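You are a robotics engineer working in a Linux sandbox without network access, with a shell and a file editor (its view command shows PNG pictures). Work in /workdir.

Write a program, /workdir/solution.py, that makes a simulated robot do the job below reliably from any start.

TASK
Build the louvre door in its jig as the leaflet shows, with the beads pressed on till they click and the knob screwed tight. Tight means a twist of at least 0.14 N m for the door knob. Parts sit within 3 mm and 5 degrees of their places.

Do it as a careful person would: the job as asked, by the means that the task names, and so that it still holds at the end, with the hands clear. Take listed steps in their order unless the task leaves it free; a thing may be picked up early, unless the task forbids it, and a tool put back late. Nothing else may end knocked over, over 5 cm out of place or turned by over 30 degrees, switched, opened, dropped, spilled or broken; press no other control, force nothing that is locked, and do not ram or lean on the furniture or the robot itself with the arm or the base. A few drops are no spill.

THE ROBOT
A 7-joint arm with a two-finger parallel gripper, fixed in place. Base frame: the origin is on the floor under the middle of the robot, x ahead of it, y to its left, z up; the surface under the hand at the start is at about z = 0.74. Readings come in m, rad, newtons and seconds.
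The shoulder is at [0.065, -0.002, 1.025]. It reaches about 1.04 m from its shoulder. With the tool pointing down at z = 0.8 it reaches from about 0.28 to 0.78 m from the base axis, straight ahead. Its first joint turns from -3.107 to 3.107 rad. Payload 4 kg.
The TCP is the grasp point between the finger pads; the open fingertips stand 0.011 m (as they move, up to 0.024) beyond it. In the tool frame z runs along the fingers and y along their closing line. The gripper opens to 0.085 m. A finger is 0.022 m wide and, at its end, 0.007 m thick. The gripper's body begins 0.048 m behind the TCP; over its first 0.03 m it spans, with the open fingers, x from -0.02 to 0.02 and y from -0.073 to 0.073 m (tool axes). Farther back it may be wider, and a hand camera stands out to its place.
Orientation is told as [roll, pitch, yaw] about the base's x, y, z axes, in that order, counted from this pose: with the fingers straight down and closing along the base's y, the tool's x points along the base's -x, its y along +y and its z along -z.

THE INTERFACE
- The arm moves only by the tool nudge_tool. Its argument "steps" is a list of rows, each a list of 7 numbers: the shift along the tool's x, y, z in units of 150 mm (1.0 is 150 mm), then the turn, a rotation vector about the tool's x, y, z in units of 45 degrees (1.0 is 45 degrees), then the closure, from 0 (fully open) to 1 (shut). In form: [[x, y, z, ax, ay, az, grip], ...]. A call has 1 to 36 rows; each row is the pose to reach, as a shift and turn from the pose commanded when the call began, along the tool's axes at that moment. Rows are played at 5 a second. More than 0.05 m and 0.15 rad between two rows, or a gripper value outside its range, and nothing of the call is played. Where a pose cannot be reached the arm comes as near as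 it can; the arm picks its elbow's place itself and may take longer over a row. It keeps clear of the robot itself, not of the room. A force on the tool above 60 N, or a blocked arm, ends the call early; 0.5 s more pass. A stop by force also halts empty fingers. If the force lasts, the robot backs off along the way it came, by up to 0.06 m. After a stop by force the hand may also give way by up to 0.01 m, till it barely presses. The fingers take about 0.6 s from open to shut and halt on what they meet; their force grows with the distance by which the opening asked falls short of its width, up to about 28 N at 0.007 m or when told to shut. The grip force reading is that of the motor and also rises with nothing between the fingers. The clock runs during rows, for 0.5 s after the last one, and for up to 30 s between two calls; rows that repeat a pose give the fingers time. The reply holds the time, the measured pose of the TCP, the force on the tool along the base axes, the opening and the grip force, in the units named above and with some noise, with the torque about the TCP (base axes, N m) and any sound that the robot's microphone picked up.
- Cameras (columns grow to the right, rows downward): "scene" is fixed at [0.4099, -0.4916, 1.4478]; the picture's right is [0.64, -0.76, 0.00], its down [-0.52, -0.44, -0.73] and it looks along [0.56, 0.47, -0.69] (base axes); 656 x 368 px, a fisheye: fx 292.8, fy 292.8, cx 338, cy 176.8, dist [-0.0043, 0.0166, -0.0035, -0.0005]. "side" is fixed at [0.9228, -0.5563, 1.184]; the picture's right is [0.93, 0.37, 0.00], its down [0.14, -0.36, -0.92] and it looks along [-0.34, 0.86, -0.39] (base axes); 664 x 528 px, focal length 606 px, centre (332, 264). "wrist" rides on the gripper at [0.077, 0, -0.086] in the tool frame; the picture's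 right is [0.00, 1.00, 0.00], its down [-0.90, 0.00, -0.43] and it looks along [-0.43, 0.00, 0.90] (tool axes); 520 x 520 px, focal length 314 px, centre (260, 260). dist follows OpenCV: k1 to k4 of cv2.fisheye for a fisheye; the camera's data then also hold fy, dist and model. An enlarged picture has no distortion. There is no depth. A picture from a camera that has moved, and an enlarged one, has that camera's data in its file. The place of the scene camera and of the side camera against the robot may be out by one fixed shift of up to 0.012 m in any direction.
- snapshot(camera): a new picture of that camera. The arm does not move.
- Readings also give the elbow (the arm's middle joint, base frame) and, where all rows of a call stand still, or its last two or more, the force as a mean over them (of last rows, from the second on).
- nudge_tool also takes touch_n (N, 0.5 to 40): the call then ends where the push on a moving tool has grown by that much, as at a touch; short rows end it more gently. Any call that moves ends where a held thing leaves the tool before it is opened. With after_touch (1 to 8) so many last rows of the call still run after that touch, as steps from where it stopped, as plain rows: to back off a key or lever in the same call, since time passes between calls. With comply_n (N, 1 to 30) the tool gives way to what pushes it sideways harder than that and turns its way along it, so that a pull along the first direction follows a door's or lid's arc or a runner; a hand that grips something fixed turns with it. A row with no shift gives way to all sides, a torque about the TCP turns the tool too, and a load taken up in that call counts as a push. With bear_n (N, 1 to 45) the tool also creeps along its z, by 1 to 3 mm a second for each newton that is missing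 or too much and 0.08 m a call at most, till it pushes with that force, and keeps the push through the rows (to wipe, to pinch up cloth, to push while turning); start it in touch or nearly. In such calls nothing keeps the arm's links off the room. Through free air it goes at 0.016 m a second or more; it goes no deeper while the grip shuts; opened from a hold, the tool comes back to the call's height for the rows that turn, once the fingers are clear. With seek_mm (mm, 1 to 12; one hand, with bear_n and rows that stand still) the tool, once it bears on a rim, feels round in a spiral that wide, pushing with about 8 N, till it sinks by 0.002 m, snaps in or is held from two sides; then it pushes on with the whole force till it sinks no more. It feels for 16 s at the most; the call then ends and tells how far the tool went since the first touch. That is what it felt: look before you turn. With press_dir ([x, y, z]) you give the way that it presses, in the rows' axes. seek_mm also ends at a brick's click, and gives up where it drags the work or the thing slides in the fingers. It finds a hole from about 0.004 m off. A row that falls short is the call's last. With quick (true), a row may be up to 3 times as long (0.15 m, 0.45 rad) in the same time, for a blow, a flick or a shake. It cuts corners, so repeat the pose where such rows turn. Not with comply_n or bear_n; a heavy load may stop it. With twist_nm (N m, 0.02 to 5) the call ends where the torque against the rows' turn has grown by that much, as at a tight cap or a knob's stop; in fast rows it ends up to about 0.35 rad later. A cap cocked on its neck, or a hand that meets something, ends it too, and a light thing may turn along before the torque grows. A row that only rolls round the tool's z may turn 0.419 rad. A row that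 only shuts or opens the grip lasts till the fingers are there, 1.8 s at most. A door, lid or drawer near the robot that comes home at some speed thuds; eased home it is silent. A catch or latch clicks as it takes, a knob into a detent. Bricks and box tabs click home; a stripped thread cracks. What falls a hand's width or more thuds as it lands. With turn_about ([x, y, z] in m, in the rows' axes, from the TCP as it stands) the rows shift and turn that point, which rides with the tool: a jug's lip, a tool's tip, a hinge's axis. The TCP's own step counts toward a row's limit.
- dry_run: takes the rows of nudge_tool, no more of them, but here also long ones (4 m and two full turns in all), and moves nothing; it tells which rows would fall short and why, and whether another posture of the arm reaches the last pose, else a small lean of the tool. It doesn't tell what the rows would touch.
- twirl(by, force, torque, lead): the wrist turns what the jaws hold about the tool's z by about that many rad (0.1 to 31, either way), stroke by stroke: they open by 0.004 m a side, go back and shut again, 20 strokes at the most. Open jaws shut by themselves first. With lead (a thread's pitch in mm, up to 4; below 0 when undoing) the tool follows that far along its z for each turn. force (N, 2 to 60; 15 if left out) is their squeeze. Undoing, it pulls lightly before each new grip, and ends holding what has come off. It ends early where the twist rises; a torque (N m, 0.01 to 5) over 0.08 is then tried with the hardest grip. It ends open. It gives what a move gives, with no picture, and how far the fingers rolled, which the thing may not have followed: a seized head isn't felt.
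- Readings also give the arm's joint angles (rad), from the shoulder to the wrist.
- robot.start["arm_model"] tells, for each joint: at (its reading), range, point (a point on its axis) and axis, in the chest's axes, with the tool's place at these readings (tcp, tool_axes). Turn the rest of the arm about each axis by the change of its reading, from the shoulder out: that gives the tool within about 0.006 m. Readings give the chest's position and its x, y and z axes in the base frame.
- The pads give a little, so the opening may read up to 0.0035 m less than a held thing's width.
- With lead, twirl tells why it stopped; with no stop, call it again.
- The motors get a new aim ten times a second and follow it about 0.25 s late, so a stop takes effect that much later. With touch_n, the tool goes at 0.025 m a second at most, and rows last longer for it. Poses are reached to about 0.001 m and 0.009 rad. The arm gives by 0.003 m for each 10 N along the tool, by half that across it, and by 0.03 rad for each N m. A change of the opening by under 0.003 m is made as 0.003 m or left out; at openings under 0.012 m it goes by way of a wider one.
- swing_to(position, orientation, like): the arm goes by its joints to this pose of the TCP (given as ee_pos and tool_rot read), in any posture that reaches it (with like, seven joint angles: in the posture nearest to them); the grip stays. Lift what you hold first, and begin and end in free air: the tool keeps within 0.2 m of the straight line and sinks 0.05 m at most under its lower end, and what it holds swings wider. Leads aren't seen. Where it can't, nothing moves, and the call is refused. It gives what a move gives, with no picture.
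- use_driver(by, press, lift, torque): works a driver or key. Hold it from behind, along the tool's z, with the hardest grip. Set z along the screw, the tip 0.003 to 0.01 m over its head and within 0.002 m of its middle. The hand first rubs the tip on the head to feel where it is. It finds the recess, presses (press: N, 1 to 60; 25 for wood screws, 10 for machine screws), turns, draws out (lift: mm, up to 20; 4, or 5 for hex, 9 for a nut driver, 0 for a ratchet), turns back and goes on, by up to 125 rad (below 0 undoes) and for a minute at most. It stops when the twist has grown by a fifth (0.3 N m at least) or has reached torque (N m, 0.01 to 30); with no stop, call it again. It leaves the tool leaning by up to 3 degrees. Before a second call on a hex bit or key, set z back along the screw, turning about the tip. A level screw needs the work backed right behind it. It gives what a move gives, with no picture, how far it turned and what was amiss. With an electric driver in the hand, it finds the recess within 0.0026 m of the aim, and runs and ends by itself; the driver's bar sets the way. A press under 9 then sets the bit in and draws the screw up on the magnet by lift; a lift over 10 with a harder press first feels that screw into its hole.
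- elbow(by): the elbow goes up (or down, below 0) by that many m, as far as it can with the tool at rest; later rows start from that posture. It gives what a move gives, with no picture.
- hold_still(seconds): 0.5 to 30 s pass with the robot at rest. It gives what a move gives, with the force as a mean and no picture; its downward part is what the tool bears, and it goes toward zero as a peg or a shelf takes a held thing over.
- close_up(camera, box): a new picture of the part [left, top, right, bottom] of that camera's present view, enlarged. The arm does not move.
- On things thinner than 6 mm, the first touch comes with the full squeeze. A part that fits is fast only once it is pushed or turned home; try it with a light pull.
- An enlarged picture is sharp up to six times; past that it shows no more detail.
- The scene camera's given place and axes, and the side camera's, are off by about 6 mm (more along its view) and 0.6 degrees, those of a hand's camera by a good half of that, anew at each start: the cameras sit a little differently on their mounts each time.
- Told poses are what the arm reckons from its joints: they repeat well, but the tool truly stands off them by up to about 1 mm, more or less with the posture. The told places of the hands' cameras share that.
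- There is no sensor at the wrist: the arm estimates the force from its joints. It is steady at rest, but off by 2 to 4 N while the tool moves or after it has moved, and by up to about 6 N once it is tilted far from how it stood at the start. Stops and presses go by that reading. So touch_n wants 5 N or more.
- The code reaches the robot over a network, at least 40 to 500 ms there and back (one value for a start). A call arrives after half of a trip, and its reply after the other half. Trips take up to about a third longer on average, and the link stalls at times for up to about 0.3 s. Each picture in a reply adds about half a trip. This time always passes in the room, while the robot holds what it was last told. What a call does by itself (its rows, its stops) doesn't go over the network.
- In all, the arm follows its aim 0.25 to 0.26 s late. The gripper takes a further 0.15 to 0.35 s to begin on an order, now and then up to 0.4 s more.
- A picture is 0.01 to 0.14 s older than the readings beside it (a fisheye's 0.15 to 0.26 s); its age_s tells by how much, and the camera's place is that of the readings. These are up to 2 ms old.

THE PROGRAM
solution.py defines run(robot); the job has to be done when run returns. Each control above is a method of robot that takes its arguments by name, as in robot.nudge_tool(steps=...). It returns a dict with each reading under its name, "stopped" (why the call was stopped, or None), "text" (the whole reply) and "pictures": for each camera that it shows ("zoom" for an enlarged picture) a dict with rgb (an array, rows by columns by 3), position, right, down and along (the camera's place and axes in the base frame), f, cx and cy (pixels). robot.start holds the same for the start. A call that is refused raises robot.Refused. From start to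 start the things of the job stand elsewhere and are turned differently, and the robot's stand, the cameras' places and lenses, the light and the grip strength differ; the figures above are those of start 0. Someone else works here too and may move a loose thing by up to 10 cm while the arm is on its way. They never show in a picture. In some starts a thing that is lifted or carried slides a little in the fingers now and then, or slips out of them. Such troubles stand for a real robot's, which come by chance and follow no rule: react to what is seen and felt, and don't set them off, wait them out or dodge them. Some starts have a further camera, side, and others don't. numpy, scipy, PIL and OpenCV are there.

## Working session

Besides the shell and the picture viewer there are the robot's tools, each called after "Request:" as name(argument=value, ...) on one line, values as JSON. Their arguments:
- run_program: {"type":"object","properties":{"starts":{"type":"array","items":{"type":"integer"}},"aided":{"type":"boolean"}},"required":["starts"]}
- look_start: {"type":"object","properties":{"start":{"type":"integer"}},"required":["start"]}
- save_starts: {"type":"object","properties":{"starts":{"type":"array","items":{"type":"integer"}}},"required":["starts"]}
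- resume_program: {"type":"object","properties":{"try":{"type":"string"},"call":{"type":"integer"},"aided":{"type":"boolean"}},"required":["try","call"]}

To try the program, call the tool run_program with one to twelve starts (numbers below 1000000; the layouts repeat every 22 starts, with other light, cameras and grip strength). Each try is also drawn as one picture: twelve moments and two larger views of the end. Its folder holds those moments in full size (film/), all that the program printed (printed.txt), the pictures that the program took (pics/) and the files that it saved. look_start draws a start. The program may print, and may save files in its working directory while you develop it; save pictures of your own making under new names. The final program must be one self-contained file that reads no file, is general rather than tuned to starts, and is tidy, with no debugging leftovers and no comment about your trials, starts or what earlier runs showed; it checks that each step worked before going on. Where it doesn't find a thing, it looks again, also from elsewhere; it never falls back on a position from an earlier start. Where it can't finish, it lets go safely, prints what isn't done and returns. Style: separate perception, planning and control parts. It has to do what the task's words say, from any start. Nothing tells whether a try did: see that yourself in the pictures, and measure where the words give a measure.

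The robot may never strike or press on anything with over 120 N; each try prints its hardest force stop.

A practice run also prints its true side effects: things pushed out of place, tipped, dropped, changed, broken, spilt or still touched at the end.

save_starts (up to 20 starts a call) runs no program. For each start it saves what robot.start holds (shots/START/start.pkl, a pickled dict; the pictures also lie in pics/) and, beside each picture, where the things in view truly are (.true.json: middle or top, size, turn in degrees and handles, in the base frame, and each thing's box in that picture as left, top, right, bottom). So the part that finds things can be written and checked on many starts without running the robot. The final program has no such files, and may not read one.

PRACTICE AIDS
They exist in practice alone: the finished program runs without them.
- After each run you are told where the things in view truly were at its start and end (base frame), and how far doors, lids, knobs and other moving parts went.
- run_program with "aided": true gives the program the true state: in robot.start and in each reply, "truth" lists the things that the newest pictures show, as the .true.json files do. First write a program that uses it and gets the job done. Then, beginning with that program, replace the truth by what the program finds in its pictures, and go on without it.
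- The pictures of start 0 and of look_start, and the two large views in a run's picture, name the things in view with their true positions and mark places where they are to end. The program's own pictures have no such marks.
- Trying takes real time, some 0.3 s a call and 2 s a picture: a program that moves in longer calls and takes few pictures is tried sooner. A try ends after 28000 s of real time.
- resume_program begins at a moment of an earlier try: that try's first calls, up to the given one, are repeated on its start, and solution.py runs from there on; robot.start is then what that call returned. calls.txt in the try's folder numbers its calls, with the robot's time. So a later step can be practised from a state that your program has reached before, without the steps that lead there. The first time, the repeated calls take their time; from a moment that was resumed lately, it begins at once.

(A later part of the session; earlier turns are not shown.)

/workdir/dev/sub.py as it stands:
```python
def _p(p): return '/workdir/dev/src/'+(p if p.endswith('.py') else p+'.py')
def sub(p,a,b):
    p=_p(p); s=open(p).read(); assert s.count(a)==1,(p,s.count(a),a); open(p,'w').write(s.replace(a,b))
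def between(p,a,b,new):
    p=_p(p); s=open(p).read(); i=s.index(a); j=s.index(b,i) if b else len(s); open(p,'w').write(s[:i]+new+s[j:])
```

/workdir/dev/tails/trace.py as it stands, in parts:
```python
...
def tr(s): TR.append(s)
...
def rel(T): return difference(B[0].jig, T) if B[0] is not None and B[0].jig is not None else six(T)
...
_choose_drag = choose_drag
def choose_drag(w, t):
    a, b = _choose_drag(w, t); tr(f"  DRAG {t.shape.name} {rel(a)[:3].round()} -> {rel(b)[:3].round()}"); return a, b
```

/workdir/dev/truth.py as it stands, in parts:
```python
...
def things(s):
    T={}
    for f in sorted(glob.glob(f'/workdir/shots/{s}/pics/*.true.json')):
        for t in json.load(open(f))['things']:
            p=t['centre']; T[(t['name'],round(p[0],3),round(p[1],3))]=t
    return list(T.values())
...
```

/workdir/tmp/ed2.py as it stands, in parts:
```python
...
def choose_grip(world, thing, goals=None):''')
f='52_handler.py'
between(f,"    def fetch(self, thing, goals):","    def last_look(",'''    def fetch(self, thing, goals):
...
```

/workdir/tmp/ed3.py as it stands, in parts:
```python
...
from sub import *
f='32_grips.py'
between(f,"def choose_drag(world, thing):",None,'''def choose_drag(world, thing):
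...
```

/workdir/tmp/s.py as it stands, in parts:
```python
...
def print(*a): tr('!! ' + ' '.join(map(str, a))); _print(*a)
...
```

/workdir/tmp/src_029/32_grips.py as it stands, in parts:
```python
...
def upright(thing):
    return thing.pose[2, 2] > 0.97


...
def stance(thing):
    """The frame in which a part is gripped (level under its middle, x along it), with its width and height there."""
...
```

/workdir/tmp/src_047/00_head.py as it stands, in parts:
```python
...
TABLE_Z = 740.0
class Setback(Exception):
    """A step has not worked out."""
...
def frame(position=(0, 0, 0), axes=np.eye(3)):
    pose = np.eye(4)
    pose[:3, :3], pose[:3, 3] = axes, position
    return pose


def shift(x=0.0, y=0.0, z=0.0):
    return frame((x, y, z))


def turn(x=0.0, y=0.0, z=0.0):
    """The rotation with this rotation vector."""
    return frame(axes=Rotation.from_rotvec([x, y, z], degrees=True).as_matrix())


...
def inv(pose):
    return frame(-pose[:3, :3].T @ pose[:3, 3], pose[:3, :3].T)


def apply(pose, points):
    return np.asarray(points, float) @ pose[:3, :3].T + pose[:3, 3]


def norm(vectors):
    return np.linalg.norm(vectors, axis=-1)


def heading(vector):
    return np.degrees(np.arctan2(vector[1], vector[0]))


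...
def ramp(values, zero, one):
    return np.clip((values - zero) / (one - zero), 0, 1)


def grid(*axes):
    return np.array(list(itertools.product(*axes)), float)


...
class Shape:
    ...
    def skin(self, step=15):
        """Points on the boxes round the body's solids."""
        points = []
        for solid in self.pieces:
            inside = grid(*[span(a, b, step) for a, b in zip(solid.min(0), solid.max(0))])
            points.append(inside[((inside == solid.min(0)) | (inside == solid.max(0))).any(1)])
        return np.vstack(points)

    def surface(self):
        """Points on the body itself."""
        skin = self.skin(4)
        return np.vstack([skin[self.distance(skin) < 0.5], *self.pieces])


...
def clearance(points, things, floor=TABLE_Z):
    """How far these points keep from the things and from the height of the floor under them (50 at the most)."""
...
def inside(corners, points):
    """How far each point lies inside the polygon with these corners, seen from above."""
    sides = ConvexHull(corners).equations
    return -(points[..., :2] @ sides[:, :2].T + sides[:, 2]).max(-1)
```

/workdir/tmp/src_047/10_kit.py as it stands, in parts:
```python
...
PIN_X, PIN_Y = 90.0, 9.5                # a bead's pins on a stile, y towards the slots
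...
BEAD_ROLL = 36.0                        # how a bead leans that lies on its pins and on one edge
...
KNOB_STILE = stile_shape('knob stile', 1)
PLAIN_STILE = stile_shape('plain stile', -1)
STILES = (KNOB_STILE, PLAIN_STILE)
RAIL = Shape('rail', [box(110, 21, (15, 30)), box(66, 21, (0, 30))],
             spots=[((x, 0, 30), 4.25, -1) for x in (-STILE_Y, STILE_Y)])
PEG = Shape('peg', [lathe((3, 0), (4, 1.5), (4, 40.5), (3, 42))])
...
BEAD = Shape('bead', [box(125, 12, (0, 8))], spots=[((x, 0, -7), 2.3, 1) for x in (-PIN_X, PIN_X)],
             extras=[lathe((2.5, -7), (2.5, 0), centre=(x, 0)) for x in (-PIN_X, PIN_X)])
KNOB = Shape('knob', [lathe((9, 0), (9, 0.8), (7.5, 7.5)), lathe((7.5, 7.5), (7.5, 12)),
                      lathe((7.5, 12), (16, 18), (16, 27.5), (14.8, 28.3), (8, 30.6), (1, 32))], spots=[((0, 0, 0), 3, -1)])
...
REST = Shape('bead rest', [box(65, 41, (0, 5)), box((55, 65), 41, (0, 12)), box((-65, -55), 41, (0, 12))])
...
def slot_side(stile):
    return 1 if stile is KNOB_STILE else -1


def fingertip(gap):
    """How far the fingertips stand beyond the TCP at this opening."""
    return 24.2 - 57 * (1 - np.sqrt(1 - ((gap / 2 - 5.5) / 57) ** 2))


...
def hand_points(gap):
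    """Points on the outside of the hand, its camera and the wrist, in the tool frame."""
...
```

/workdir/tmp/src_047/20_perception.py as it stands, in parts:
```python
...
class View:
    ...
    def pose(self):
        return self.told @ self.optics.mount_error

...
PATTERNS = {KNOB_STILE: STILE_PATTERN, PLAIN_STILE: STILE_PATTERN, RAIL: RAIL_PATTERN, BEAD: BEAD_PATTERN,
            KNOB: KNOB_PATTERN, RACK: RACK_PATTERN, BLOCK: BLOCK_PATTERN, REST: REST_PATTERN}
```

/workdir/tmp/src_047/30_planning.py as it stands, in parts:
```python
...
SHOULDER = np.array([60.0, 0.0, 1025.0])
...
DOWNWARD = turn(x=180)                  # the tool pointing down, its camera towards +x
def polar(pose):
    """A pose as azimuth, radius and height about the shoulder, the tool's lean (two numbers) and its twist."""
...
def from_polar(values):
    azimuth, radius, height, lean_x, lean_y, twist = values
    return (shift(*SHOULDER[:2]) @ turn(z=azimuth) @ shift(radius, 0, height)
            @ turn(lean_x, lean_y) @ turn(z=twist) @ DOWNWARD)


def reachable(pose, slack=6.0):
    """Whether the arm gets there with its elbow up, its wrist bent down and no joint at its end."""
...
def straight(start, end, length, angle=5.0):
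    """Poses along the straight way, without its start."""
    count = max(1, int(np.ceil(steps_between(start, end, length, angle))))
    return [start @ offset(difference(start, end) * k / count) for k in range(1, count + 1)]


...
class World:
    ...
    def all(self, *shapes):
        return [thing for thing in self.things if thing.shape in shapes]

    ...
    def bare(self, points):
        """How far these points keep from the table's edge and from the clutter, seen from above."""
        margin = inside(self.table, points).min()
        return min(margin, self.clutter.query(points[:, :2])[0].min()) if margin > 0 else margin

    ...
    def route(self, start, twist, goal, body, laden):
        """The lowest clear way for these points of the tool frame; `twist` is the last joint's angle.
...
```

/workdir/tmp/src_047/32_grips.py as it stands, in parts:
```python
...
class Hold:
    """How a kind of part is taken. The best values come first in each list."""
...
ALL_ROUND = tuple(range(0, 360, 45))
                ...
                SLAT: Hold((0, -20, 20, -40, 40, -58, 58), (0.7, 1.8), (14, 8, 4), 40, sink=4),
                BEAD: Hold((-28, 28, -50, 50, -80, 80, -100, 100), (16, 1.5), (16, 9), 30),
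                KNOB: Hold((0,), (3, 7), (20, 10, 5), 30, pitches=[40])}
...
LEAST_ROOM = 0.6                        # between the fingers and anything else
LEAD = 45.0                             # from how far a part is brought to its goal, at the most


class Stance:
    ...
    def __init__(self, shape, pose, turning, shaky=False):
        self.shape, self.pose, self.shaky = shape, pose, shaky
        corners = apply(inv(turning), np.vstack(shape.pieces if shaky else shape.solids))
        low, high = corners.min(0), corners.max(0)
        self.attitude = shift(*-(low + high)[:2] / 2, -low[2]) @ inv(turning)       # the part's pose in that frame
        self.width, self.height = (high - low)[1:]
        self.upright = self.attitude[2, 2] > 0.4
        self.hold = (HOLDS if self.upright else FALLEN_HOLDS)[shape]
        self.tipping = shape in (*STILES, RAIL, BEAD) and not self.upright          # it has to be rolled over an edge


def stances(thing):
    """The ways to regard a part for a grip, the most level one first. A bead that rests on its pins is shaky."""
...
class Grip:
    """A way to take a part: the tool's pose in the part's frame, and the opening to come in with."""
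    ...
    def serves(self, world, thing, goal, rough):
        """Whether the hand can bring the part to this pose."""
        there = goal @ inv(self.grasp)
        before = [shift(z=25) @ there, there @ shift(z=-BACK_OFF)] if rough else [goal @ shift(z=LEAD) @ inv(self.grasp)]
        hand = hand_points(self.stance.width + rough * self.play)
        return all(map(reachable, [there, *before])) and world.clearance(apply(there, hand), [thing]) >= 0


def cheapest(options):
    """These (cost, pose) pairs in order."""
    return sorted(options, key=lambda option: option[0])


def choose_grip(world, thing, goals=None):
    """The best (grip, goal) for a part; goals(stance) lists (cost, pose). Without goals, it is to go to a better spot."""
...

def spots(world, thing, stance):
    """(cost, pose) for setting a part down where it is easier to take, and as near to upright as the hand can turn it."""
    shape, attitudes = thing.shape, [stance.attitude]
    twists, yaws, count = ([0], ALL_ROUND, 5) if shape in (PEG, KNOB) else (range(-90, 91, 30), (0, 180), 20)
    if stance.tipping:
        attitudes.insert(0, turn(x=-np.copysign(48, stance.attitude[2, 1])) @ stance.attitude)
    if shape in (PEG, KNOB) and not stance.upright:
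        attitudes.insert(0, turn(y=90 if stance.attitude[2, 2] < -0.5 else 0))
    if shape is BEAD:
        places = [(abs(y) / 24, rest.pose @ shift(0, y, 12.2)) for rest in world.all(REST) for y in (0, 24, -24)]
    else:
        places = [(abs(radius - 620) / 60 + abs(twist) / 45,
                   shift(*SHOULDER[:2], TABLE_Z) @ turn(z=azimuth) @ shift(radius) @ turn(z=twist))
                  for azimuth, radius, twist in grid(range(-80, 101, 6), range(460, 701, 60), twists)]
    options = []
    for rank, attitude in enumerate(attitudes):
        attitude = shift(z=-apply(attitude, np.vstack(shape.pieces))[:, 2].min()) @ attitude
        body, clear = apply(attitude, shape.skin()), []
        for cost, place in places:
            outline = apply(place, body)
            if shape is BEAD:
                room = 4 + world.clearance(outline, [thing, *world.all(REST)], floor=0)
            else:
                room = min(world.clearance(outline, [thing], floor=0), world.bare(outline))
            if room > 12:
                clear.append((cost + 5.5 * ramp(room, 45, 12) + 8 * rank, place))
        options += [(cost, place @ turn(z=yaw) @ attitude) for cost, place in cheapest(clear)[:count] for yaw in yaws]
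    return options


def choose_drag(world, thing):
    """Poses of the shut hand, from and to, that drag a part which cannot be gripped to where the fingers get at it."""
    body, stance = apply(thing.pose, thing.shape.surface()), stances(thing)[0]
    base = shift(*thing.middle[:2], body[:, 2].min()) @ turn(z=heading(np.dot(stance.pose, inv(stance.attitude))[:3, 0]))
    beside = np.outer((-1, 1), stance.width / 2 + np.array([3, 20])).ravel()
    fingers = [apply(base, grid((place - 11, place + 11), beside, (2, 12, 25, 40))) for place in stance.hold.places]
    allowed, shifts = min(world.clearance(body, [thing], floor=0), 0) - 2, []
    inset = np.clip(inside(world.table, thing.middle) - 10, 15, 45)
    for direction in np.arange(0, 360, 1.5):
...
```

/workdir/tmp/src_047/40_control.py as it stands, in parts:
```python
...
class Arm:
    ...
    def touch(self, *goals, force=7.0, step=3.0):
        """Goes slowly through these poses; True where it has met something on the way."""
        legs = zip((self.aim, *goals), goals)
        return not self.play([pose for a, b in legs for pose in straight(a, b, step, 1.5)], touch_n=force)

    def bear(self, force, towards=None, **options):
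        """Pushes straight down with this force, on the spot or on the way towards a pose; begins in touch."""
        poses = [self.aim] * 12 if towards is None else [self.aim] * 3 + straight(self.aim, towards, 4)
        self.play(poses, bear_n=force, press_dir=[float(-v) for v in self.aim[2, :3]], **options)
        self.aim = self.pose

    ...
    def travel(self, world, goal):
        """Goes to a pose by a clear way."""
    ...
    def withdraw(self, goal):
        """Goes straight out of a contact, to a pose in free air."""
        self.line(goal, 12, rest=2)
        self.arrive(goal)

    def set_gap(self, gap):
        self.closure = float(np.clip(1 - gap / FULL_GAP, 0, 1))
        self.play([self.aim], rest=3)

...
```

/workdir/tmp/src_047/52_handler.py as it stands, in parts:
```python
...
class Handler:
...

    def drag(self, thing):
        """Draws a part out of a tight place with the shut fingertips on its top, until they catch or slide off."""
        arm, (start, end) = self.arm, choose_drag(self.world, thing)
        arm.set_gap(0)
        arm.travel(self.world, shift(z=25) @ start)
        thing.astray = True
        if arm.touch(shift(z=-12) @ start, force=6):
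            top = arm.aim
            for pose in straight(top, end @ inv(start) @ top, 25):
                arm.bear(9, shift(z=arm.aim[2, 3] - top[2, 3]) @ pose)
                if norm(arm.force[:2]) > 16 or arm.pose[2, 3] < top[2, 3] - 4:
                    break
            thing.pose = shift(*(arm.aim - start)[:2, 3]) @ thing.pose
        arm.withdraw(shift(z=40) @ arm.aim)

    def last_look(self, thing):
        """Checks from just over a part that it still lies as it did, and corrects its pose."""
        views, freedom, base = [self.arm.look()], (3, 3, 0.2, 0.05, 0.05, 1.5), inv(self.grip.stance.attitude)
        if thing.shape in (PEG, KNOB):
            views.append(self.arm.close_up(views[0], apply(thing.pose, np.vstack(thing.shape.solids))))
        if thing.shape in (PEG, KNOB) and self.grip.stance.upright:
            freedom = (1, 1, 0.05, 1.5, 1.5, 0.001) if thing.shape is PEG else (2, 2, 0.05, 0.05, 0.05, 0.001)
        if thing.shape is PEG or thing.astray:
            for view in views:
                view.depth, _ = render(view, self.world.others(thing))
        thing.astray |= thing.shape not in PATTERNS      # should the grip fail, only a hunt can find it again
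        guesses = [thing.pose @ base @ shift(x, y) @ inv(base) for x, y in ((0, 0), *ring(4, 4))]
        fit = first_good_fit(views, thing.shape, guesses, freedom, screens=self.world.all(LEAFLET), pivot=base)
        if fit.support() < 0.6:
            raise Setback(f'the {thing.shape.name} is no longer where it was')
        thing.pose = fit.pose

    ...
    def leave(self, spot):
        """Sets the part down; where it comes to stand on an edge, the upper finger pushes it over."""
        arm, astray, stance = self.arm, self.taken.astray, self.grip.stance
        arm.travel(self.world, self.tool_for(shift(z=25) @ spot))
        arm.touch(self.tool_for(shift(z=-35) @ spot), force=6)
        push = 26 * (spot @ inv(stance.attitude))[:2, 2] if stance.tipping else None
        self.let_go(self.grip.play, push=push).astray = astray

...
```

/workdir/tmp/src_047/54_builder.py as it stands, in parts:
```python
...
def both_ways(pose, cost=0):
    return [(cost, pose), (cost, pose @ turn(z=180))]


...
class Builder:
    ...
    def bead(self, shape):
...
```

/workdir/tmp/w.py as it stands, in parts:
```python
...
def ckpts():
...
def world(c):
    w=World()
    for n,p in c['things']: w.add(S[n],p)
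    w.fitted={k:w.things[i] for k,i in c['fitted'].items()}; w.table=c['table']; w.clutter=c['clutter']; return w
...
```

View /workdir/tmp/a.png

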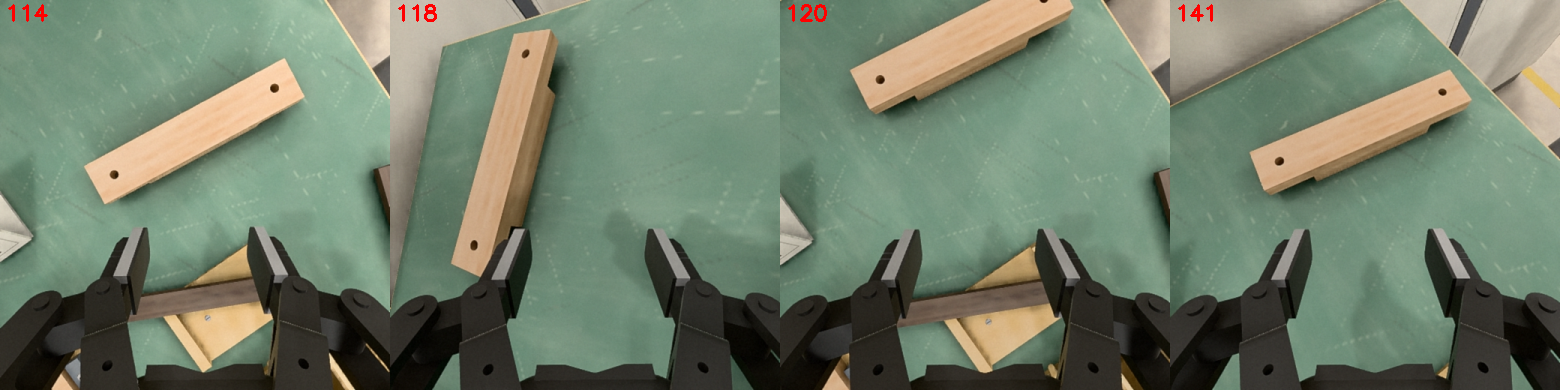

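```bash
cd /workdir; cat dev/sub.py; cat > tmp/e1.py <<'EOF'
import sys; sys.path.insert(0,'/workdir/dev')
from sub import *
G='32_grips.py'
sub(G,"BEAD: Hold((-28, 28, -50, 50, -80, 80, -100, 100), (16, 1.5), (16, 9), 30),","BEAD: Hold((-28, 28, -50, 50, -80, 80, -105, 105), (16, 1.5), (16, 9), 30),")
sub(G,"""LEAD = 45.0                             # from how far a part is brought to its goal, at the most
""","""LEAD = 45.0                             # from how far a part is brought to its goal, at the most
EASY_REACH = 840.0                      # the radius up to which a part can be taken however it is turned
""")
sub(G,"""        self.tipping = shape in (*STILES, RAIL, BEAD) and not self.upright          # it has to be rolled over an edge
""","""        self.overturned = shape is BEAD and self.attitude[2, 2] < -0.5              # it has to go end over end
        self.tipping = shape in (*STILES, RAIL, BEAD) and not (self.upright or self.overturned)     # or over an edge
""")
sub(G,"""        hand = hand_points(self.stance.width + rough * self.play)
        return all(map(reachable, [there, *before])) and world.clearance(apply(there, hand), [thing]) >= 0
""","""        hand, way = hand_points(self.stance.width + rough * self.play), [there]
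        if on_end(thing.shape, goal):
            if apply(goal, np.vstack(BEAD.solids))[:, 2].max() > (there @ shift(z=fingertip(24)))[2, 3] + 35:
                return False            # its upper end would swing into the palm
            way += laying_over(there, goal)
        return all(map(reachable, way + before)) and all(world.clearance(apply(pose, hand), [thing]) >= 0 for pose in way)


def on_end(shape, pose):
    return shape is BEAD and abs(pose[2, 0]) > 0.8


def laying_over(tool, bead):
    \"\"\"Poses of the tool that lower a bead from standing on one end, while it pivots between the fingertips.\"\"\"
    upward, tip = bead[:3, 0] * np.sign(bead[2, 0]), shift(z=fingertip(24))
    foot = shift(*apply(bead, BEAD.middle) - BEAD.high[0] * upward) @ turn(z=heading(upward))
    held = inv(foot) @ tool @ tip
    fall, straightening = heading(held[[0, 2], 3]) - 5, 30 - np.degrees(np.arccos(-tool[2, 2]))
    return [foot @ shift(20 * share) @ turn(y=fall * share) @ shift(*held[:3, 3]) @ turn(y=(straightening - fall) * share)
            @ frame(axes=held[:3, :3]) @ inv(tip) for share in np.linspace(0, 1, 9)[1:]]
""")
between(G,"def spots(world, thing, stance):","def choose_drag(world, thing):",'''def better_attitudes(stance):
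    """Attitudes in which to set a part down so that it ends nearer to upright."""
    if stance.overturned:
        return [shift(-135) @ turn(y=-70) @ shift(125) @ turn(z=yaw) for yaw in (0, 180)]
    if stance.tipping:
        return [turn(x=-np.copysign(48, stance.attitude[2, 1])) @ stance.attitude]
    if stance.shape in (PEG, KNOB) and not stance.upright:
        return [turn(y=90 if stance.attitude[2, 2] < -0.5 else 0)]
    return []


def spots(world, thing, stance):
    """(cost, pose) for setting a part down where it is easier to take, and as near to upright as the hand can turn it."""
    shape, attitudes = thing.shape, [(0, attitude) for attitude in better_attitudes(stance)]
    attitudes.append((8 * len(attitudes), stance.attitude))
    twists, yaws, count = ([0], ALL_ROUND, 5) if shape in (PEG, KNOB) else (range(-90, 91, 30), (0, 180), 20)
    on_rest = shape is BEAD and not stance.overturned
    if on_rest:
        places = [(abs(y) / 24, rest.pose @ shift(0, y, 12.2)) for rest in world.all(REST) for y in (0, 24, -24)]
    else:                               # the hand leans farthest to its sides, so a bead is turned over crosswise
        places = [(abs(radius - 620) / 60 + abs(twist) / 45, shift(*SHOULDER[:2], TABLE_Z) @ turn(z=azimuth)
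                   @ shift(radius) @ turn(z=twist + 90 * stance.overturned))
                  for azimuth, radius, twist in grid(range(-80, 101, 6), range(460, 701, 60), twists)]
    options = []
    for extra, attitude in attitudes:
        attitude = shift(z=-apply(attitude, np.vstack(shape.pieces))[:, 2].min()) @ attitude
        body, clear = apply(stance.attitude if stance.overturned else attitude, shape.skin()), []
        for cost, place in places:
            outline = apply(place, body)
            if on_rest:
                room = 4 + world.clearance(outline, [thing, *world.all(REST)], floor=0)
            else:
                room = min(world.clearance(outline, [thing], floor=0), world.bare(outline))
            if room > 12:
                clear.append((cost + 5.5 * ramp(room, 45, 12) + extra, place))
        options += [(cost, place @ turn(z=yaw) @ attitude) for cost, place in cheapest(clear)[:count] for yaw in yaws]
    return options


''')
EOF
sed -n 1,30p dev/sub.py >/dev/null
```

```text
def _p(p): return '/workdir/dev/src/'+(p if p.endswith('.py') else p+'.py')
def sub(p,a,b):
    p=_p(p); s=open(p).read(); assert s.count(a)==1,(p,s.count(a),a); open(p,'w').write(s.replace(a,b))
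def between(p,a,b,new):
    p=_p(p); s=open(p).read(); i=s.index(a); j=s.index(b,i) if b else len(s); open(p,'w').write(s[:i]+new+s[j:])
```

```bash
cd /workdir; cat >> tmp/e1.py <<'EOF'
sub(G,"attitudes.append((8 * len(attitudes), stance.attitude))","attitudes.append((16 if stance.overturned else 8 * bool(attitudes), stance.attitude))")
between(G,"def choose_drag(world, thing):",None,'''def fingertips_on(point, yaw):
    """The shut hand on a point: upright at this yaw or, without a yaw, leaning outward as little as will reach."""
    if yaw is not None:
        return shift(*point) @ turn(z=yaw) @ DOWNWARD @ shift(z=-fingertip(0))
    for lean in range(5, 66, 5):
        pose = shift(*point) @ turn(z=heading(point - SHOULDER)) @ turn(y=-lean) @ DOWNWARD @ shift(11, 0, -fingertip(0))
        if reachable(pose):
            break
    return pose


def choose_drag(world, thing):
    """Poses of the shut hand that drag a part which cannot be gripped to where the fingers get at it."""
    body, stance = apply(thing.pose, thing.shape.surface()), stances(thing)[0]
    base = shift(*thing.middle[:2], body[:, 2].min()) @ turn(z=heading(np.dot(stance.pose, inv(stance.attitude))[:3, 0]))
    beside = np.outer((-1, 1), stance.width / 2 + np.array([3, 20])).ravel()
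    fingers = [apply(base, grid((place - 11, place + 11), beside, (2, 12, 25, 40))) for place in stance.hold.places]
    allowed, shifts = min(world.clearance(body, [thing], floor=0), 0) - 2, []
    inset = np.clip(inside(world.table, thing.middle) - 10, 15, 45)
    for direction in np.arange(0, 360, 1.5):
        for distance in range(10, 200, 10):
            way = shift(*distance * np.dot(base, turn(z=direction))[:3, 0])
            if world.clearance(apply(way, body), [thing], floor=0) < allowed - distance / 60:     # walls guide it a little
                break
            if distance % 20 == 0 and inside(world.table, apply(way, thing.middle)) > inset:
                room = max(world.clearance(apply(way, points), [thing], floor=0) for points in fingers)
                shifts.append((distance / 20 - min(room, 30) + max(polar(way @ base)[1] - EASY_REACH, 0) / 5, way))
    touches = []
    for along, across in grid((0, 20, -20, 45, -45, 62, -62), (0, 2, -2, 5, -5)):
        local = apply(inv(base @ shift(along, across)), body)
        under = local[(abs(local[:, :2]) < 7).all(1), 2]
        if len(under):
            point = apply(base, (along, across, under.max()))
            touches += [(point, yaw) for yaw in (*(heading(base[:3, 0]) + np.arange(0, 360, 90)), None)]
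    loose = [other for other in world.loose(*STILES, RAIL, BEAD, KNOB) if other is not thing]

    def clear(pose):
        points = apply(pose, hand_points(0))
        return reachable(pose) and world.clearance(points, [thing]) > 1.5 and clearance(points, loose, floor=0) > 6

    touches = sorted((touch for touch in touches if clear(fingertips_on(*touch))),
                     key=lambda touch: fingertips_on(*touch)[2, 2].round(3))
    for (_, way), (point, yaw) in itertools.product(cheapest(shifts), touches):
        start, end = fingertips_on(point, yaw), fingertips_on(apply(way, point), yaw)
        if all(map(clear, straight(start, end, 8)[::-1])):
            return [start, *straight(start, end, 25)]
    raise Setback(f'no way to take the {thing.shape.name}')
''')
H='52_handler.py'
between(H,"    def drag(self, thing):","    def last_look(self, thing):",'''    def drag(self, thing):
        """Draws a part out of a tight or far place with the shut fingertips on its top, until they catch or slide off."""
        arm, way = self.arm, choose_drag(self.world, thing)
        arm.set_gap(0)
        arm.travel(self.world, shift(z=25) @ way[0])
        thing.astray |= thing.shape not in PATTERNS
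        idle = arm.force
        if arm.touch(shift(z=-12) @ way[0], force=6):
            level = (arm.aim - way[0])[2, 3]
            for before, after in zip(way, way[1:]):
                arm.bear(9 + max(idle[2], 0), shift(z=(arm.aim - before)[2, 3]) @ after)
                if norm((arm.force - idle)[:2]) > 16 or (arm.pose - after)[2, 3] < level - 4:
                    break
            thing.pose = shift(*(arm.aim - way[0])[:2, 3]) @ thing.pose
        arm.withdraw(shift(z=40) @ arm.aim)

''')
sub(H,'''        """Sets the part down; where it comes to stand on an edge, the upper finger pushes it over."""''','''        """Sets the part down. On an edge, the upper finger pushes it over; on an end, it is lowered to its other face."""''')
sub(H,'''        push = 26 *''','''        if on_end(stance.shape, spot):
            middle = apply(self.part_pose, BEAD.middle)
            arm.touch(*laying_over(arm.aim, self.part_pose), force=20, step=6)
            arm.held.pose = inv(arm.pose) @ shift(*middle[:2], TABLE_Z + 7) @ turn(z=heading(spot[:3, 0]))
        push = 26 *''')
EOF
python3 tmp/e1.py && python3 dev/build.py log trace t1
python3 - <<'EOF'
p='/workdir/dev/tails/trace.py'; s=open(p).read()
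s=s.replace('''a, b = _choose_drag(w, t); tr(f"  DRAG {t.shape.name} {rel(a)[:3].round()} -> {rel(b)[:3].round()}"); return a, b''','''way = _choose_drag(w, t); tr(f"  DRAG {t.shape.name} {polar(way[0]).round()} -> {polar(way[-1]).round()}"); return way''')
open(p,'w').write(s)
EOF
cat > tmp/d5.py <<'EOF'
from w import *
from multiprocessing import Pool
K=ckpts()
_gi=Grip.__init__
def gi(s,a,*args): _gi(s,a,*args); s.args=args
Grip.__init__=gi
def routes(w,t,g,goal):
    tool=g.stance.pose@g.pose; start=tool@shift(*g.lift); w.things.remove(t)
    try: w.route(start,polar(start)[5],shift(z=25)@goal@inv(g.grasp),np.vstack([hand_points(g.stance.width),apply(g.grasp,t.shape.skin())]),True); return ''
    except Setback as e: return ' ROUTE:'+str(e)
    finally: w.things.append(t)
def chain(w,t,goals):
    out=[]
    for k in range(6):
        g,goal=choose_grip(w,t,goals)
        if g: return True,out
        g,spot=choose_grip(w,t)
        if not g:
            try: way=choose_drag(w,t)
            except Setback: return False,out+['none']
            t.pose=shift(*(way[-1]-way[0])[:2,3])@t.pose; out.append(f'drag{polar(way[0])[[1,4]].round()}->{polar(way[-1])[[1,4]].round()}'); continue
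        s=f"{g.args[0]}/{g.args[4]}/{g.args[5]}->{polar(spot)[:2].round()}"+routes(w,t,g,spot)
        if on_end(t.shape,spot):
            up=spot[:3,0]*np.sign(spot[2,0]); foot=apply(spot,BEAD.middle)-125*up
            t.pose=shift(*foot[:2],TABLE_Z)@turn(z=heading(up))@shift(140,0,7)@turn(x=BEAD_ROLL); s='FLIP'+s
        elif g.stance.tipping and abs(spot[2,2]-g.stance.attitude[2,2])>0.2:
            a=turn(x=-np.copysign(90,g.stance.attitude[2,1]))@g.stance.attitude
            t.pose=shift(*apply(spot,t.shape.middle)[:2],752 if t.shape is BEAD else 740)@turn(z=heading(spot[:3,0]))@shift(z=-apply(a,np.vstack(t.shape.solids))[:,2].min())@a; s='TIP'+s
        else: t.pose=spot
        out.append(s)
    return False,out
def one(a):
    k,mode=a; d,C=K[k]; r=np.random.default_rng(k); w=world(C[17+k%2]); t=w.loose(BEAD)[0]
    att={'u':shift(z=8)@turn(x=180),'s':shift(z=12)@turn(x=90)}[mode[0]]
    if mode[1]=='r':
        rest=w.all(REST)[0]; t.pose=max((rest.pose@shift(0,y,12)@att for y in (0,24,-24)),key=lambda p:min(20,clearance(apply(p,BEAD.skin()),[o for o in w.loose(BEAD) if o is not t],floor=0)))
    else:
        while True:
            t.pose=from_polar([r.uniform(-70,80),r.uniform(350,900),740,0,0,r.uniform(0,360)])@DOWNWARD@att; b=apply(t.pose,BEAD.skin())
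            if w.clearance(b,[t],floor=0)>3 and inside(w.table,b).min()>0: break
    st=w.fitted[(PLAIN_STILE,KNOB_STILE)[k%2].name]; t0=time.time(); p0=polar(t.pose)[:2].round()
    ok,out=chain(w,t,lambda _:both_ways(st.pose@shift(0,slot_side(st.shape)*PIN_Y,30)))
    return f'{k} {mode} {p0} {"ok" if ok else "FAIL"} {time.time()-t0:.0f}s '+' | '.join(out)
if __name__=='__main__':
    with Pool(2) as p:
        for s in p.imap(one,[(int(k),m) for m in sys.argv[1].split(',') for k in sys.argv[2:]]): print(s,flush=True)
EOF
cd tmp; timeout 560 python3 d5.py ur 0 1 2 3 4 5 10 14
```

```text
built 2329 lines
0 ur [  9. 762.] FAIL 13s FLIP105/30/0->[ 91. 587.] | -28/0/8->[  9. 763.] | -28/0/16->[  9. 763.] | -28/0/16->[  9. 763.] | -28/0/16->[  9. 763.] | -28/0/16->[  9. 763.]
1 ur [-46. 683.] FAIL 12s FLIP105/-20/0->[ 17. 469.] | 28/0/8->[-46. 685.] | -28/0/16->[-46. 685.] | -28/0/16->[-46. 685.] | -28/0/16->[-46. 685.] | -28/0/16->[-46. 685.]
2 ur [  6. 723.] FAIL 11s FLIP105/20/0->[ 86. 528.] | 28/0/8->[  6. 725.] | -28/0/16->[  6. 725.] | -28/0/16->[  6. 725.] | -28/0/16->[  6. 725.] | -28/0/16->[  6. 725.]
3 ur [-47. 684.] FAIL 12s FLIP105/-20/0->[ 17. 469.] | 28/0/8->[-47. 685.] | -28/0/16->[-47. 685.] | -28/0/16->[-47. 685.] | -28/0/16->[-47. 685.] | -28/0/16->[-47. 685.]
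4 ur [-45. 631.] FAIL 13s FLIP105/20/0->[ 36. 528.] | 28/0/8->[-45. 633.] | -28/0/16->[-45. 633.] | -28/0/16->[-45. 633.] | -28/0/16->[-45. 633.] | -28/0/16->[-45. 633.]
5 ur [-49. 720.] FAIL 10s FLIP105/-20/0->[ 11. 469.] | 28/0/8->[-49. 721.] | -28/0/16->[-49. 721.] | -28/0/16->[-49. 721.] | -28/0/16->[-49. 721.] | -28/0/16->[-49. 721.]
10 ur [ 10. 622.] FAIL 20s FLIP105/30/0->[ 91. 587.] | 28/0/8->[ 10. 624.] | -28/0/16->[ 10. 624.] | -28/0/16->[ 10. 624.] | -28/0/16->[ 10. 624.] | -28/0/16->[ 10. 624.]
14 ur [-41. 595.] FAIL 14s FLIP105/20/0->[ 36. 528.] | 28/0/8->[-41. 597.] | -28/0/16->[-41. 597.] | -28/0/16->[-41. 597.] | -28/0/16->[-41. 597.] | -28/0/16->[-41. 597.]
```

```bash
cd /workdir; python3 - <<'EOF'
import sys; sys.path.insert(0,'/workdir/dev')
from sub import *
sub('32_grips.py',"""            if apply(goal, np.vstack(BEAD.solids))[:, 2].max() > (there @ shift(z=fingertip(24)))[2, 3] + 35:
                return False            # its upper end would swing into the palm
""","""            behind = apply(goal, np.vstack(BEAD.solids))[:, 2].max() - (there @ shift(z=fingertip(24)))[2, 3]
            if behind > 35 or there[2, 2] > -0.3:       # its upper end would swing into the palm, or the hand lie level
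                return False
""")
p='/workdir/tmp/d5.py'; s=open(p).read()
s=s.replace("        else: t.pose=spot\n","        elif g.stance.shaky: t.pose=shift(*apply(spot,t.shape.middle)[:2],752)@turn(z=heading(spot[:3,0]))\n        else: t.pose=spot\n")
open(p,'w').write(s)
EOF
python3 dev/build.py log trace t1; cd tmp; timeout 570 python3 d5.py ur,sr 0 1 2 4 5 10 14 17
```

```text
built 2330 lines
0 ur [  9. 762.] ok 15s FLIP105/-40/0->[ 73. 587.] | -28/0/8->[  9. 763.]
1 ur [-46. 683.] ok 22s FLIP105/-40/0->[ 17. 469.] | 28/0/8->[-46. 685.]
2 ur [  6. 723.] ok 16s FLIP105/-40/0->[ 66. 528.] | 28/0/8->[  6. 725.]
4 ur [-45. 631.] ok 20s FLIP105/-40/0->[ 36. 528.] | 28/0/8->[-45. 633.]
5 ur [-49. 720.] ok 20s FLIP105/-40/0->[ 22. 750.] | 28/0/8->[-49. 721.]
10 ur [ 10. 622.] ok 22s FLIP105/-40/0->[ 73. 587.] | 28/0/8->[ 10. 624.]
14 ur [-41. 595.] ok 23s FLIP105/-40/0->[ 36. 528.] | 28/0/8->[-41. 597.]
17 ur [  7. 743.] ok 16s FLIP105/-40/0->[ 67. 587.] | -28/0/8->[  8. 745.]
0 sr [  9. 762.] FAIL 109s 28/-10/0->[  9. 758.] | 28/-10/0->[  9. 758.] | 28/-10/0->[  9. 758.] | 28/-10/0->[  9. 758.] | 28/-10/0->[  9. 758.] | 28/-10/0->[  9. 758.]
1 sr [-46. 683.] ok 1s TIP-28/0/0->[-47. 675.]
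2 sr [  6. 723.] FAIL 36s 28/0/0->[  6. 720.] | 28/0/0->[  6. 720.] | 28/0/0->[  6. 720.] | 28/0/0->[  6. 720.] | 28/0/0->[  6. 720.] | 28/0/0->[  6. 720.]
4 sr [-45. 631.] ok 1s TIP-28/0/0->[-44. 640.]
5 sr [-49. 720.] ok 1s TIP28/0/0->[-50. 712.]
10 sr [ 10. 622.] ok 2s TIP-28/10/0->[ 11. 632.]
14 sr [-41. 595.] ok 2s TIP-28/10/0->[-41. 605.]
17 sr [  7. 743.] ok 19s TIP80/20/-8->[  7. 734.]
```

```bash
cd /workdir; python3 - <<'EOF'
import sys; sys.path.insert(0,'/workdir/dev')
from sub import *
sub('32_grips.py',"on_rest = shape is BEAD and not stance.overturned","on_rest = shape is BEAD and stance.upright")
p='/workdir/tmp/d5.py'; s=open(p).read()
s=s.replace("        elif g.stance.tipping and","        elif g.stance.tipping and t.shape is BEAD and spot[2,2]>0.5: t.pose=spot; s='TIP'+s\n        elif g.stance.tipping and")
open(p,'w').write(s)
EOF
python3 dev/build.py log trace t1; cd tmp; (python3 d5.py sr,ut,st $(seq 0 21) > d5.out 2>&1 &) ; sleep 570; cat d5.out | cut -c1-200
```

```text
built 2330 lines
0 sr [  9. 762.] ok 5s TIP28/-10/0->[ 75. 640.] | -28/0/8->[  9. 764.]
1 sr [-46. 683.] ok 4s TIP-28/0/0->[ 39. 574.] | 28/0/8->[-46. 681.]
2 sr [  6. 723.] ok 4s TIP28/0/0->[ 83. 580.] | 28/0/8->[  6. 725.]
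3 sr [-47. 684.] ok 4s TIP-28/0/0->[ 39. 574.] | 28/0/8->[-47. 682.]
4 sr [-45. 631.] ok 4s TIP-28/0/0->[ 17. 640.] | -28/0/8->[-45. 633.]
5 sr [-49. 720.] ok 4s TIP28/0/0->[ 11. 580.] | -28/0/8->[-49. 722.]
6 sr [  6. 723.] ok 4s TIP28/0/0->[ 83. 580.] | 28/0/8->[  6. 725.]
7 sr [  2. 735.] ok 4s TIP50/0/0->[ 59. 580.] | -28/0/8->[  2. 737.]
8 sr [  9. 760.] ok 5s TIP28/-10/0->[ 81. 640.] | -28/0/8->[  9. 763.]
9 sr [  7. 740.] ok 4s TIP50/0/0->[ 77. 634.] | 28/0/8->[  8. 742.]
10 sr [ 10. 622.] ok 4s TIP-28/0/0->[ 89. 640.] | 28/0/8->[ 10. 624.]
11 sr [  2. 738.] ok 4s TIP50/0/0->[ 59. 580.] | -28/0/8->[  2. 740.]
12 sr [  9. 762.] ok 5s TIP28/10/0->[ 77. 634.] | -28/0/8->[  9. 765.]
13 sr [  5. 703.] ok 4s TIP28/0/0->[ 83. 580.] | 28/0/8->[  5. 705.]
14 sr [-41. 595.] ok 4s TIP-28/0/0->[ 41. 574.] | 28/0/8->[-41. 597.]
15 sr [-46. 680.] ok 4s TIP-28/0/0->[ 11. 640.] | -28/0/8->[-46. 682.]
16 sr [  3. 753.] ok 5s TIP28/10/0->[ 59. 520.] | -28/0/8->[  3. 755.]
17 sr [  7. 743.] ok 5s TIP50/0/0->[ 77. 634.] | -28/0/8->[  8. 745.]
18 sr [  7. 738.] FAIL 55s TIP50/0/0->[ 77. 634.] | drag[636.  -0.]->[653.  -0.] | drag[653.  -0.]->[671.  -0.] | drag[671.  -0.]->[689.  -0.] | drag[689.  -0.]->[706.  -0.] | drag[706.  -0.]->[724.  
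19 sr [-46. 681.] ok 4s TIP-28/0/0->[ 11. 640.] | -28/0/8->[-46. 683.]
20 sr [-51. 704.] ok 4s TIP28/0/0->[ 33. 574.] | 28/0/8->[-51. 702.]
21 sr [-46. 682.] ok 4s TIP-28/0/0->[ 39. 574.] | 28/0/8->[-47. 680.]
0 ut [ 59. 368.] ok 17s FLIP-105/40/0->[ 73. 587.] | -28/0/8->[  9. 763.]
1 ut [ 19. 493.] ok 16s FLIP-105/40/0->[ 42. 572.] | 28/0/8->[-46. 681.]
2 ut [  7. 840.] FAIL 106s drag[831. -20.]->[832. -20.] | drag[832. -20.]->[833. -20.] | drag[833. -20.]->[834. -20.] | drag[834. -20.]->[833. -25.] | drag[833. -20.]->[832. -25.] | drag[834. -20.]->[
3 ut [ 17. 402.] FAIL 70s -28/0/0->[ 34. 640.] | -28/0/0->[ 34. 640.] | -28/0/0->[ 34. 640.] | -28/0/0->[ 34. 640.] | -28/0/0->[ 34. 640.] | -28/0/0->[ 34. 640.]
4 ut [ 17. 497.] FAIL 72s 28/0/0->[ 40. 640.] | 28/0/0->[ 40. 640.] | 28/0/0->[ 40. 640.] | 28/0/0->[ 40. 640.] | 28/0/0->[ 40. 640.] | 28/0/0->[ 40. 640.]
5 ut [ 32. 383.] FAIL 72s -28/0/0->[ 28. 640.] | -28/0/0->[ 28. 640.] | -28/0/0->[ 28. 640.] | -28/0/0->[ 28. 640.] | -28/0/0->[ 28. 640.] | -28/0/0->[ 28. 640.]
6 ut [ 63. 600.] ok 27s -28/0/0->[ 76. 580.] | FLIP105/-40/0->[ 61. 587.] | 28/0/8->[  6. 725.]
7 ut [  6. 829.] ok 9s FLIP105/-40/0->[ 60. 528.] | 28/0/8->[  2. 737.]
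8 ut [  2. 882.] FAIL 102s drag[880. -30.]->[842. -25.] | drag[844. -25.]->[839. -25.] | drag[834. -20.]->[834. -20.] | drag[834. -20.]->[834. -20.] | drag[834. -20.]->[834. -20.] | drag[834. -20.]->[
9 ut [ 59. 855.] ok 25s -28/-20/0->[ 76. 640.] | FLIP-105/-40/0->[ 67. 587.] | 28/0/8->[  8. 742.]
10 ut [ 16. 764.] ok 11s FLIP-105/-40/0->[ 73. 587.] | 28/0/8->[ 10. 624.]
11 ut [-11. 852.] ok 10s FLIP-105/-40/0->[ 80. 528.] | -28/0/8->[  2. 740.]
12 ut [ 72. 858.] ok 9s FLIP-105/-40/0->[ 67. 587.] | -28/0/8->[  9. 764.]
13 ut [ 60. 820.] ok 9s FLIP-105/-40/0->[ 73. 587.] | 28/0/8->[  5. 705.]
14 ut [ 55. 549.] ok 18s FLIP105/-40/0->[ 36. 528.] | 28/0/8->[-41. 597.]
15 ut [ 38. 540.] FAIL 74s -28/0/0->[ 34. 640.] | -28/0/0->[ 34. 640.] | -28/0/0->[ 34. 640.] | -28/0/0->[ 34. 640.] | -28/0/0->[ 34. 640.] | -28/0/0->[ 34. 640.]
16 ut [ 61. 820.] FAIL 72s -50/-10/0->[ 82. 640.] | 28/0/0->[ 82. 640.] | 28/0/0->[ 82. 640.] | 28/0/0->[ 82. 640.] | 28/0/0->[ 82. 640.] | 28/0/0->[ 82. 640.]
17 ut [ 69. 797.] ok 9s FLIP-105/-40/0->[ 67. 587.] | -28/0/8->[  8. 745.]
18 ut [ 71. 863.] FAIL 105s drag[858. -25.]->[838. -25.] | drag[833. -20.]->[830. -20.] | drag[833. -20.]->[831. -20.] | drag[833. -20.]->[831. -20.] | drag[831. -20.]->[829. -20.] | drag[834. -20.]->
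19 ut [-61. 805.] ok 10s FLIP-105/40/0->[ 28. 750.] | 28/0/8->[-47. 680.]
20 ut [  8. 575.] FAIL 70s 28/0/0->[ 28. 640.] | 28/0/0->[ 28. 640.] | 28/0/0->[ 28. 640.] | 28/0/0->[ 28. 640.] | 28/0/0->[ 28. 640.] | 28/0/0->[ 28. 640.]
21 ut [ 31. 458.] ok 15s FLIP-105/40/0->[ 42. 572.] | 28/0/8->[-47. 680.]
0 st [ 59. 368.] ok 5s TIP-28/0/0->[ 81. 634.] | -28/0/8->[  9. 764.]
1 st [ 19. 493.] ok 4s TIP-28/0/0->[ 17. 580.] | -28/0/8->[-46. 685.]
2 st [  7. 840.] ok 11s TIP-28/-10/16->[ 83. 580.] | 28/0/8->[  6. 725.]
3 st [ 17. 402.] ok 4s TIP-28/0/0->[ 39. 574.] | 28/0/8->[-47. 682.]
4 st [ 17. 497.] ok 4s TIP-28/0/0->[ 17. 640.] | -28/0/8->[-45. 633.]
5 st [ 32. 383.] ok 4s TIP-28/0/0->[ 27. 634.] | 28/-10/8->[-49. 718.]
6 st [ 60. 427.] ok 5s TIP-28/0/0->[ 81. 580.] | 28/-10/8->[  6. 721.]
7 st [  6. 829.] ok 5s TIP28/30/0->[ 71. 570.] | 28/0/8->[  2. 737.]
```

```bash
cd /workdir; sleep 100; tail -14 tmp/d5.out | cut -c1-160; pkill -f d5.py; python3 - <<'EOF'
import sys; sys.path.insert(0,'/workdir/dev')
from sub import *
G='32_grips.py'
sub(G,"EASY_REACH = 840.0                      # the radius","EASY_REACH = 700.0                      # the radius")
sub(G,"- EASY_REACH, 0) / 5, way))","- EASY_REACH, 0) / 8, way))")
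between(G,"    else:                               # the hand leans farthest","    options = []\n    for extra","""    else:
        nearer, crosswise = (120, 90) if stance.overturned else (0, 0)          # the hand leans farthest to its sides
        places = [(abs(radius - 620) / 60 + abs(twist) / 45, shift(*SHOULDER[:2], TABLE_Z) @ turn(z=azimuth)
                   @ shift(radius - nearer) @ turn(z=twist + crosswise))
                  for azimuth, radius, twist in grid(range(-80, 101, 6), range(460, 701, 60), twists)]
""")
EOF
python3 dev/build.py log trace t1; cd tmp; (python3 d5.py ut $(seq 0 21) > d5.out 2>&1 &) ; sleep 420; cat d5.out | cut -c1-200
```

```text
8 st [  2. 882.] ok 66s drag[876. -30.]->[840. -25.] | TIP-50/-30/16->[ 57. 700.] | 28/-10/0->[  8. 758.]
9 st [ 59. 855.] ok 4s TIP-28/-20/0->[ 83. 646.] | 28/0/8->[  8. 742.]
10 st [ 16. 764.] ok 4s TIP-50/-10/0->[ 89. 640.] | 28/0/8->[ 10. 624.]
11 st [-11. 852.] ok 6s TIP-28/-30/0->[ 77. 640.] | -28/0/8->[  2. 740.]
12 st [ 72. 858.] ok 5s TIP-28/-30/0->[ 83. 646.] | -28/0/8->[  9. 765.]
13 st [ 60. 820.] ok 4s TIP-28/0/16->[ 83. 580.] | 28/0/8->[  5. 705.]
14 st [ 55. 549.] ok 4s TIP-28/0/0->[ 41. 574.] | 28/0/8->[-41. 597.]
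15 st [ 38. 540.] ok 3s TIP-28/0/0->[ 39. 574.] | 28/0/8->[-47. 678.]
16 st [ 61. 820.] ok 4s TIP-50/-10/0->[ 77. 640.] | -28/0/8->[  3. 755.]
17 st [ 66. 591.] ok 4s TIP-28/0/0->[ 77. 634.] | -28/0/8->[  8. 745.]
18 st [ 71. 863.] FAIL 94s drag[857. -25.]->[838. -25.] | TIP28/10/16->[ 77. 634.] | drag[636.  -0.]->[653.  -0.] | drag[653.  -0.]->[671.  -0.] | drag[671.  -0
19 st [-61. 805.] ok 5s TIP-50/-20/0->[ 11. 640.] | -28/0/8->[-46. 683.]
20 st [  8. 575.] ok 4s TIP-28/0/0->[ 35. 526.] | 28/0/8->[-51. 705.]
21 st [ 31. 458.] ok 4s TIP-28/0/0->[ 39. 574.] | 28/0/8->[-47. 680.]
built 2331 lines
0 ut [ 59. 368.] ok 16s FLIP-105/40/0->[ 73. 587.] | -28/0/8->[  9. 763.]
1 ut [ 19. 493.] ok 15s FLIP-105/-40/0->[ 17. 469.] | 28/0/8->[-46. 685.]
2 ut [  7. 840.] ok 42s drag[831. -20.]->[769. -10.] | 50/-50/0->[ 76. 520.] | FLIP105/40/0->[ 86. 528.] | 28/0/8->[  6. 725.]
3 ut [ 17. 402.] ok 28s -28/0/0->[ 28. 460.] | FLIP105/40/0->[ 17. 469.] | 28/0/8->[-47. 685.]
4 ut [ 17. 497.] ok 28s 28/0/0->[ 34. 520.] | FLIP-105/-40/0->[ 23. 469.] | 28/0/8->[-45. 633.]
5 ut [ 32. 383.] ok 28s -28/0/0->[ 22. 460.] | FLIP105/40/0->[ 11. 469.] | 28/0/8->[-49. 721.]
6 ut [ 63. 600.] ok 27s -28/0/0->[ 76. 520.] | FLIP105/40/0->[ 86. 528.] | 28/0/8->[  6. 725.]
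7 ut [  6. 829.] ok 9s FLIP105/-40/0->[ 60. 528.] | 28/0/8->[  2. 737.]
8 ut [  2. 882.] ok 40s drag[880. -30.]->[774. -10.] | 105/-40/0->[ 76. 580.] | FLIP105/40/0->[ 67. 587.] | -28/0/8->[  9. 762.]
9 ut [ 59. 855.] ok 26s -28/-20/0->[ 76. 520.] | FLIP105/40/0->[ 84. 572.] | 28/0/8->[  8. 742.]
10 ut [ 16. 764.] ok 11s FLIP-105/-40/0->[ 73. 587.] | 28/0/8->[ 10. 624.]
11 ut [-11. 852.] ok 10s FLIP-105/-40/0->[ 80. 528.] | -28/0/8->[  2. 740.]
12 ut [ 72. 858.] ok 10s FLIP-105/-40/0->[ 67. 587.] | -28/0/8->[  9. 764.]
13 ut [ 60. 820.] ok 8s FLIP-105/-40/0->[ 72. 528.] | 28/0/8->[  5. 705.]
14 ut [ 55. 549.] ok 17s FLIP105/-40/0->[ 36. 528.] | 28/0/8->[-41. 597.]
15 ut [ 38. 540.] ok 27s -28/0/0->[ 34. 520.] | FLIP105/-40/0->[ 17. 469.] | 28/0/8->[-46. 681.]
16 ut [ 61. 820.] ok 26s -50/-10/0->[ 70. 520.] | FLIP105/40/0->[ 80. 528.] | -28/0/8->[  3. 755.]
17 ut [ 69. 797.] ok 9s FLIP-105/-40/0->[ 67. 587.] | -28/0/8->[  8. 745.]
18 ut [ 71. 863.] FAIL 67s drag[858. -25.]->[774. -10.] | -80/-40/0->[ 76. 520.] | FLIP-105/40/0->[ 84. 572.] | drag[517.   0.]->[508.   0.] | drag[508.   0.]->[499.   0.] | drag[499.   0.]->[504.   0
19 ut [-61. 805.] ok 9s FLIP-105/-40/0->[ 17. 469.] | 28/0/8->[-46. 683.]
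20 ut [  8. 575.] ok 27s 28/0/0->[ 34. 460.] | FLIP-105/40/0->[ 23. 469.] | 28/0/8->[-51. 705.]
21 ut [ 31. 458.] ok 16s FLIP-105/40/0->[ 17. 469.] | 28/0/8->[-46. 684.]
```

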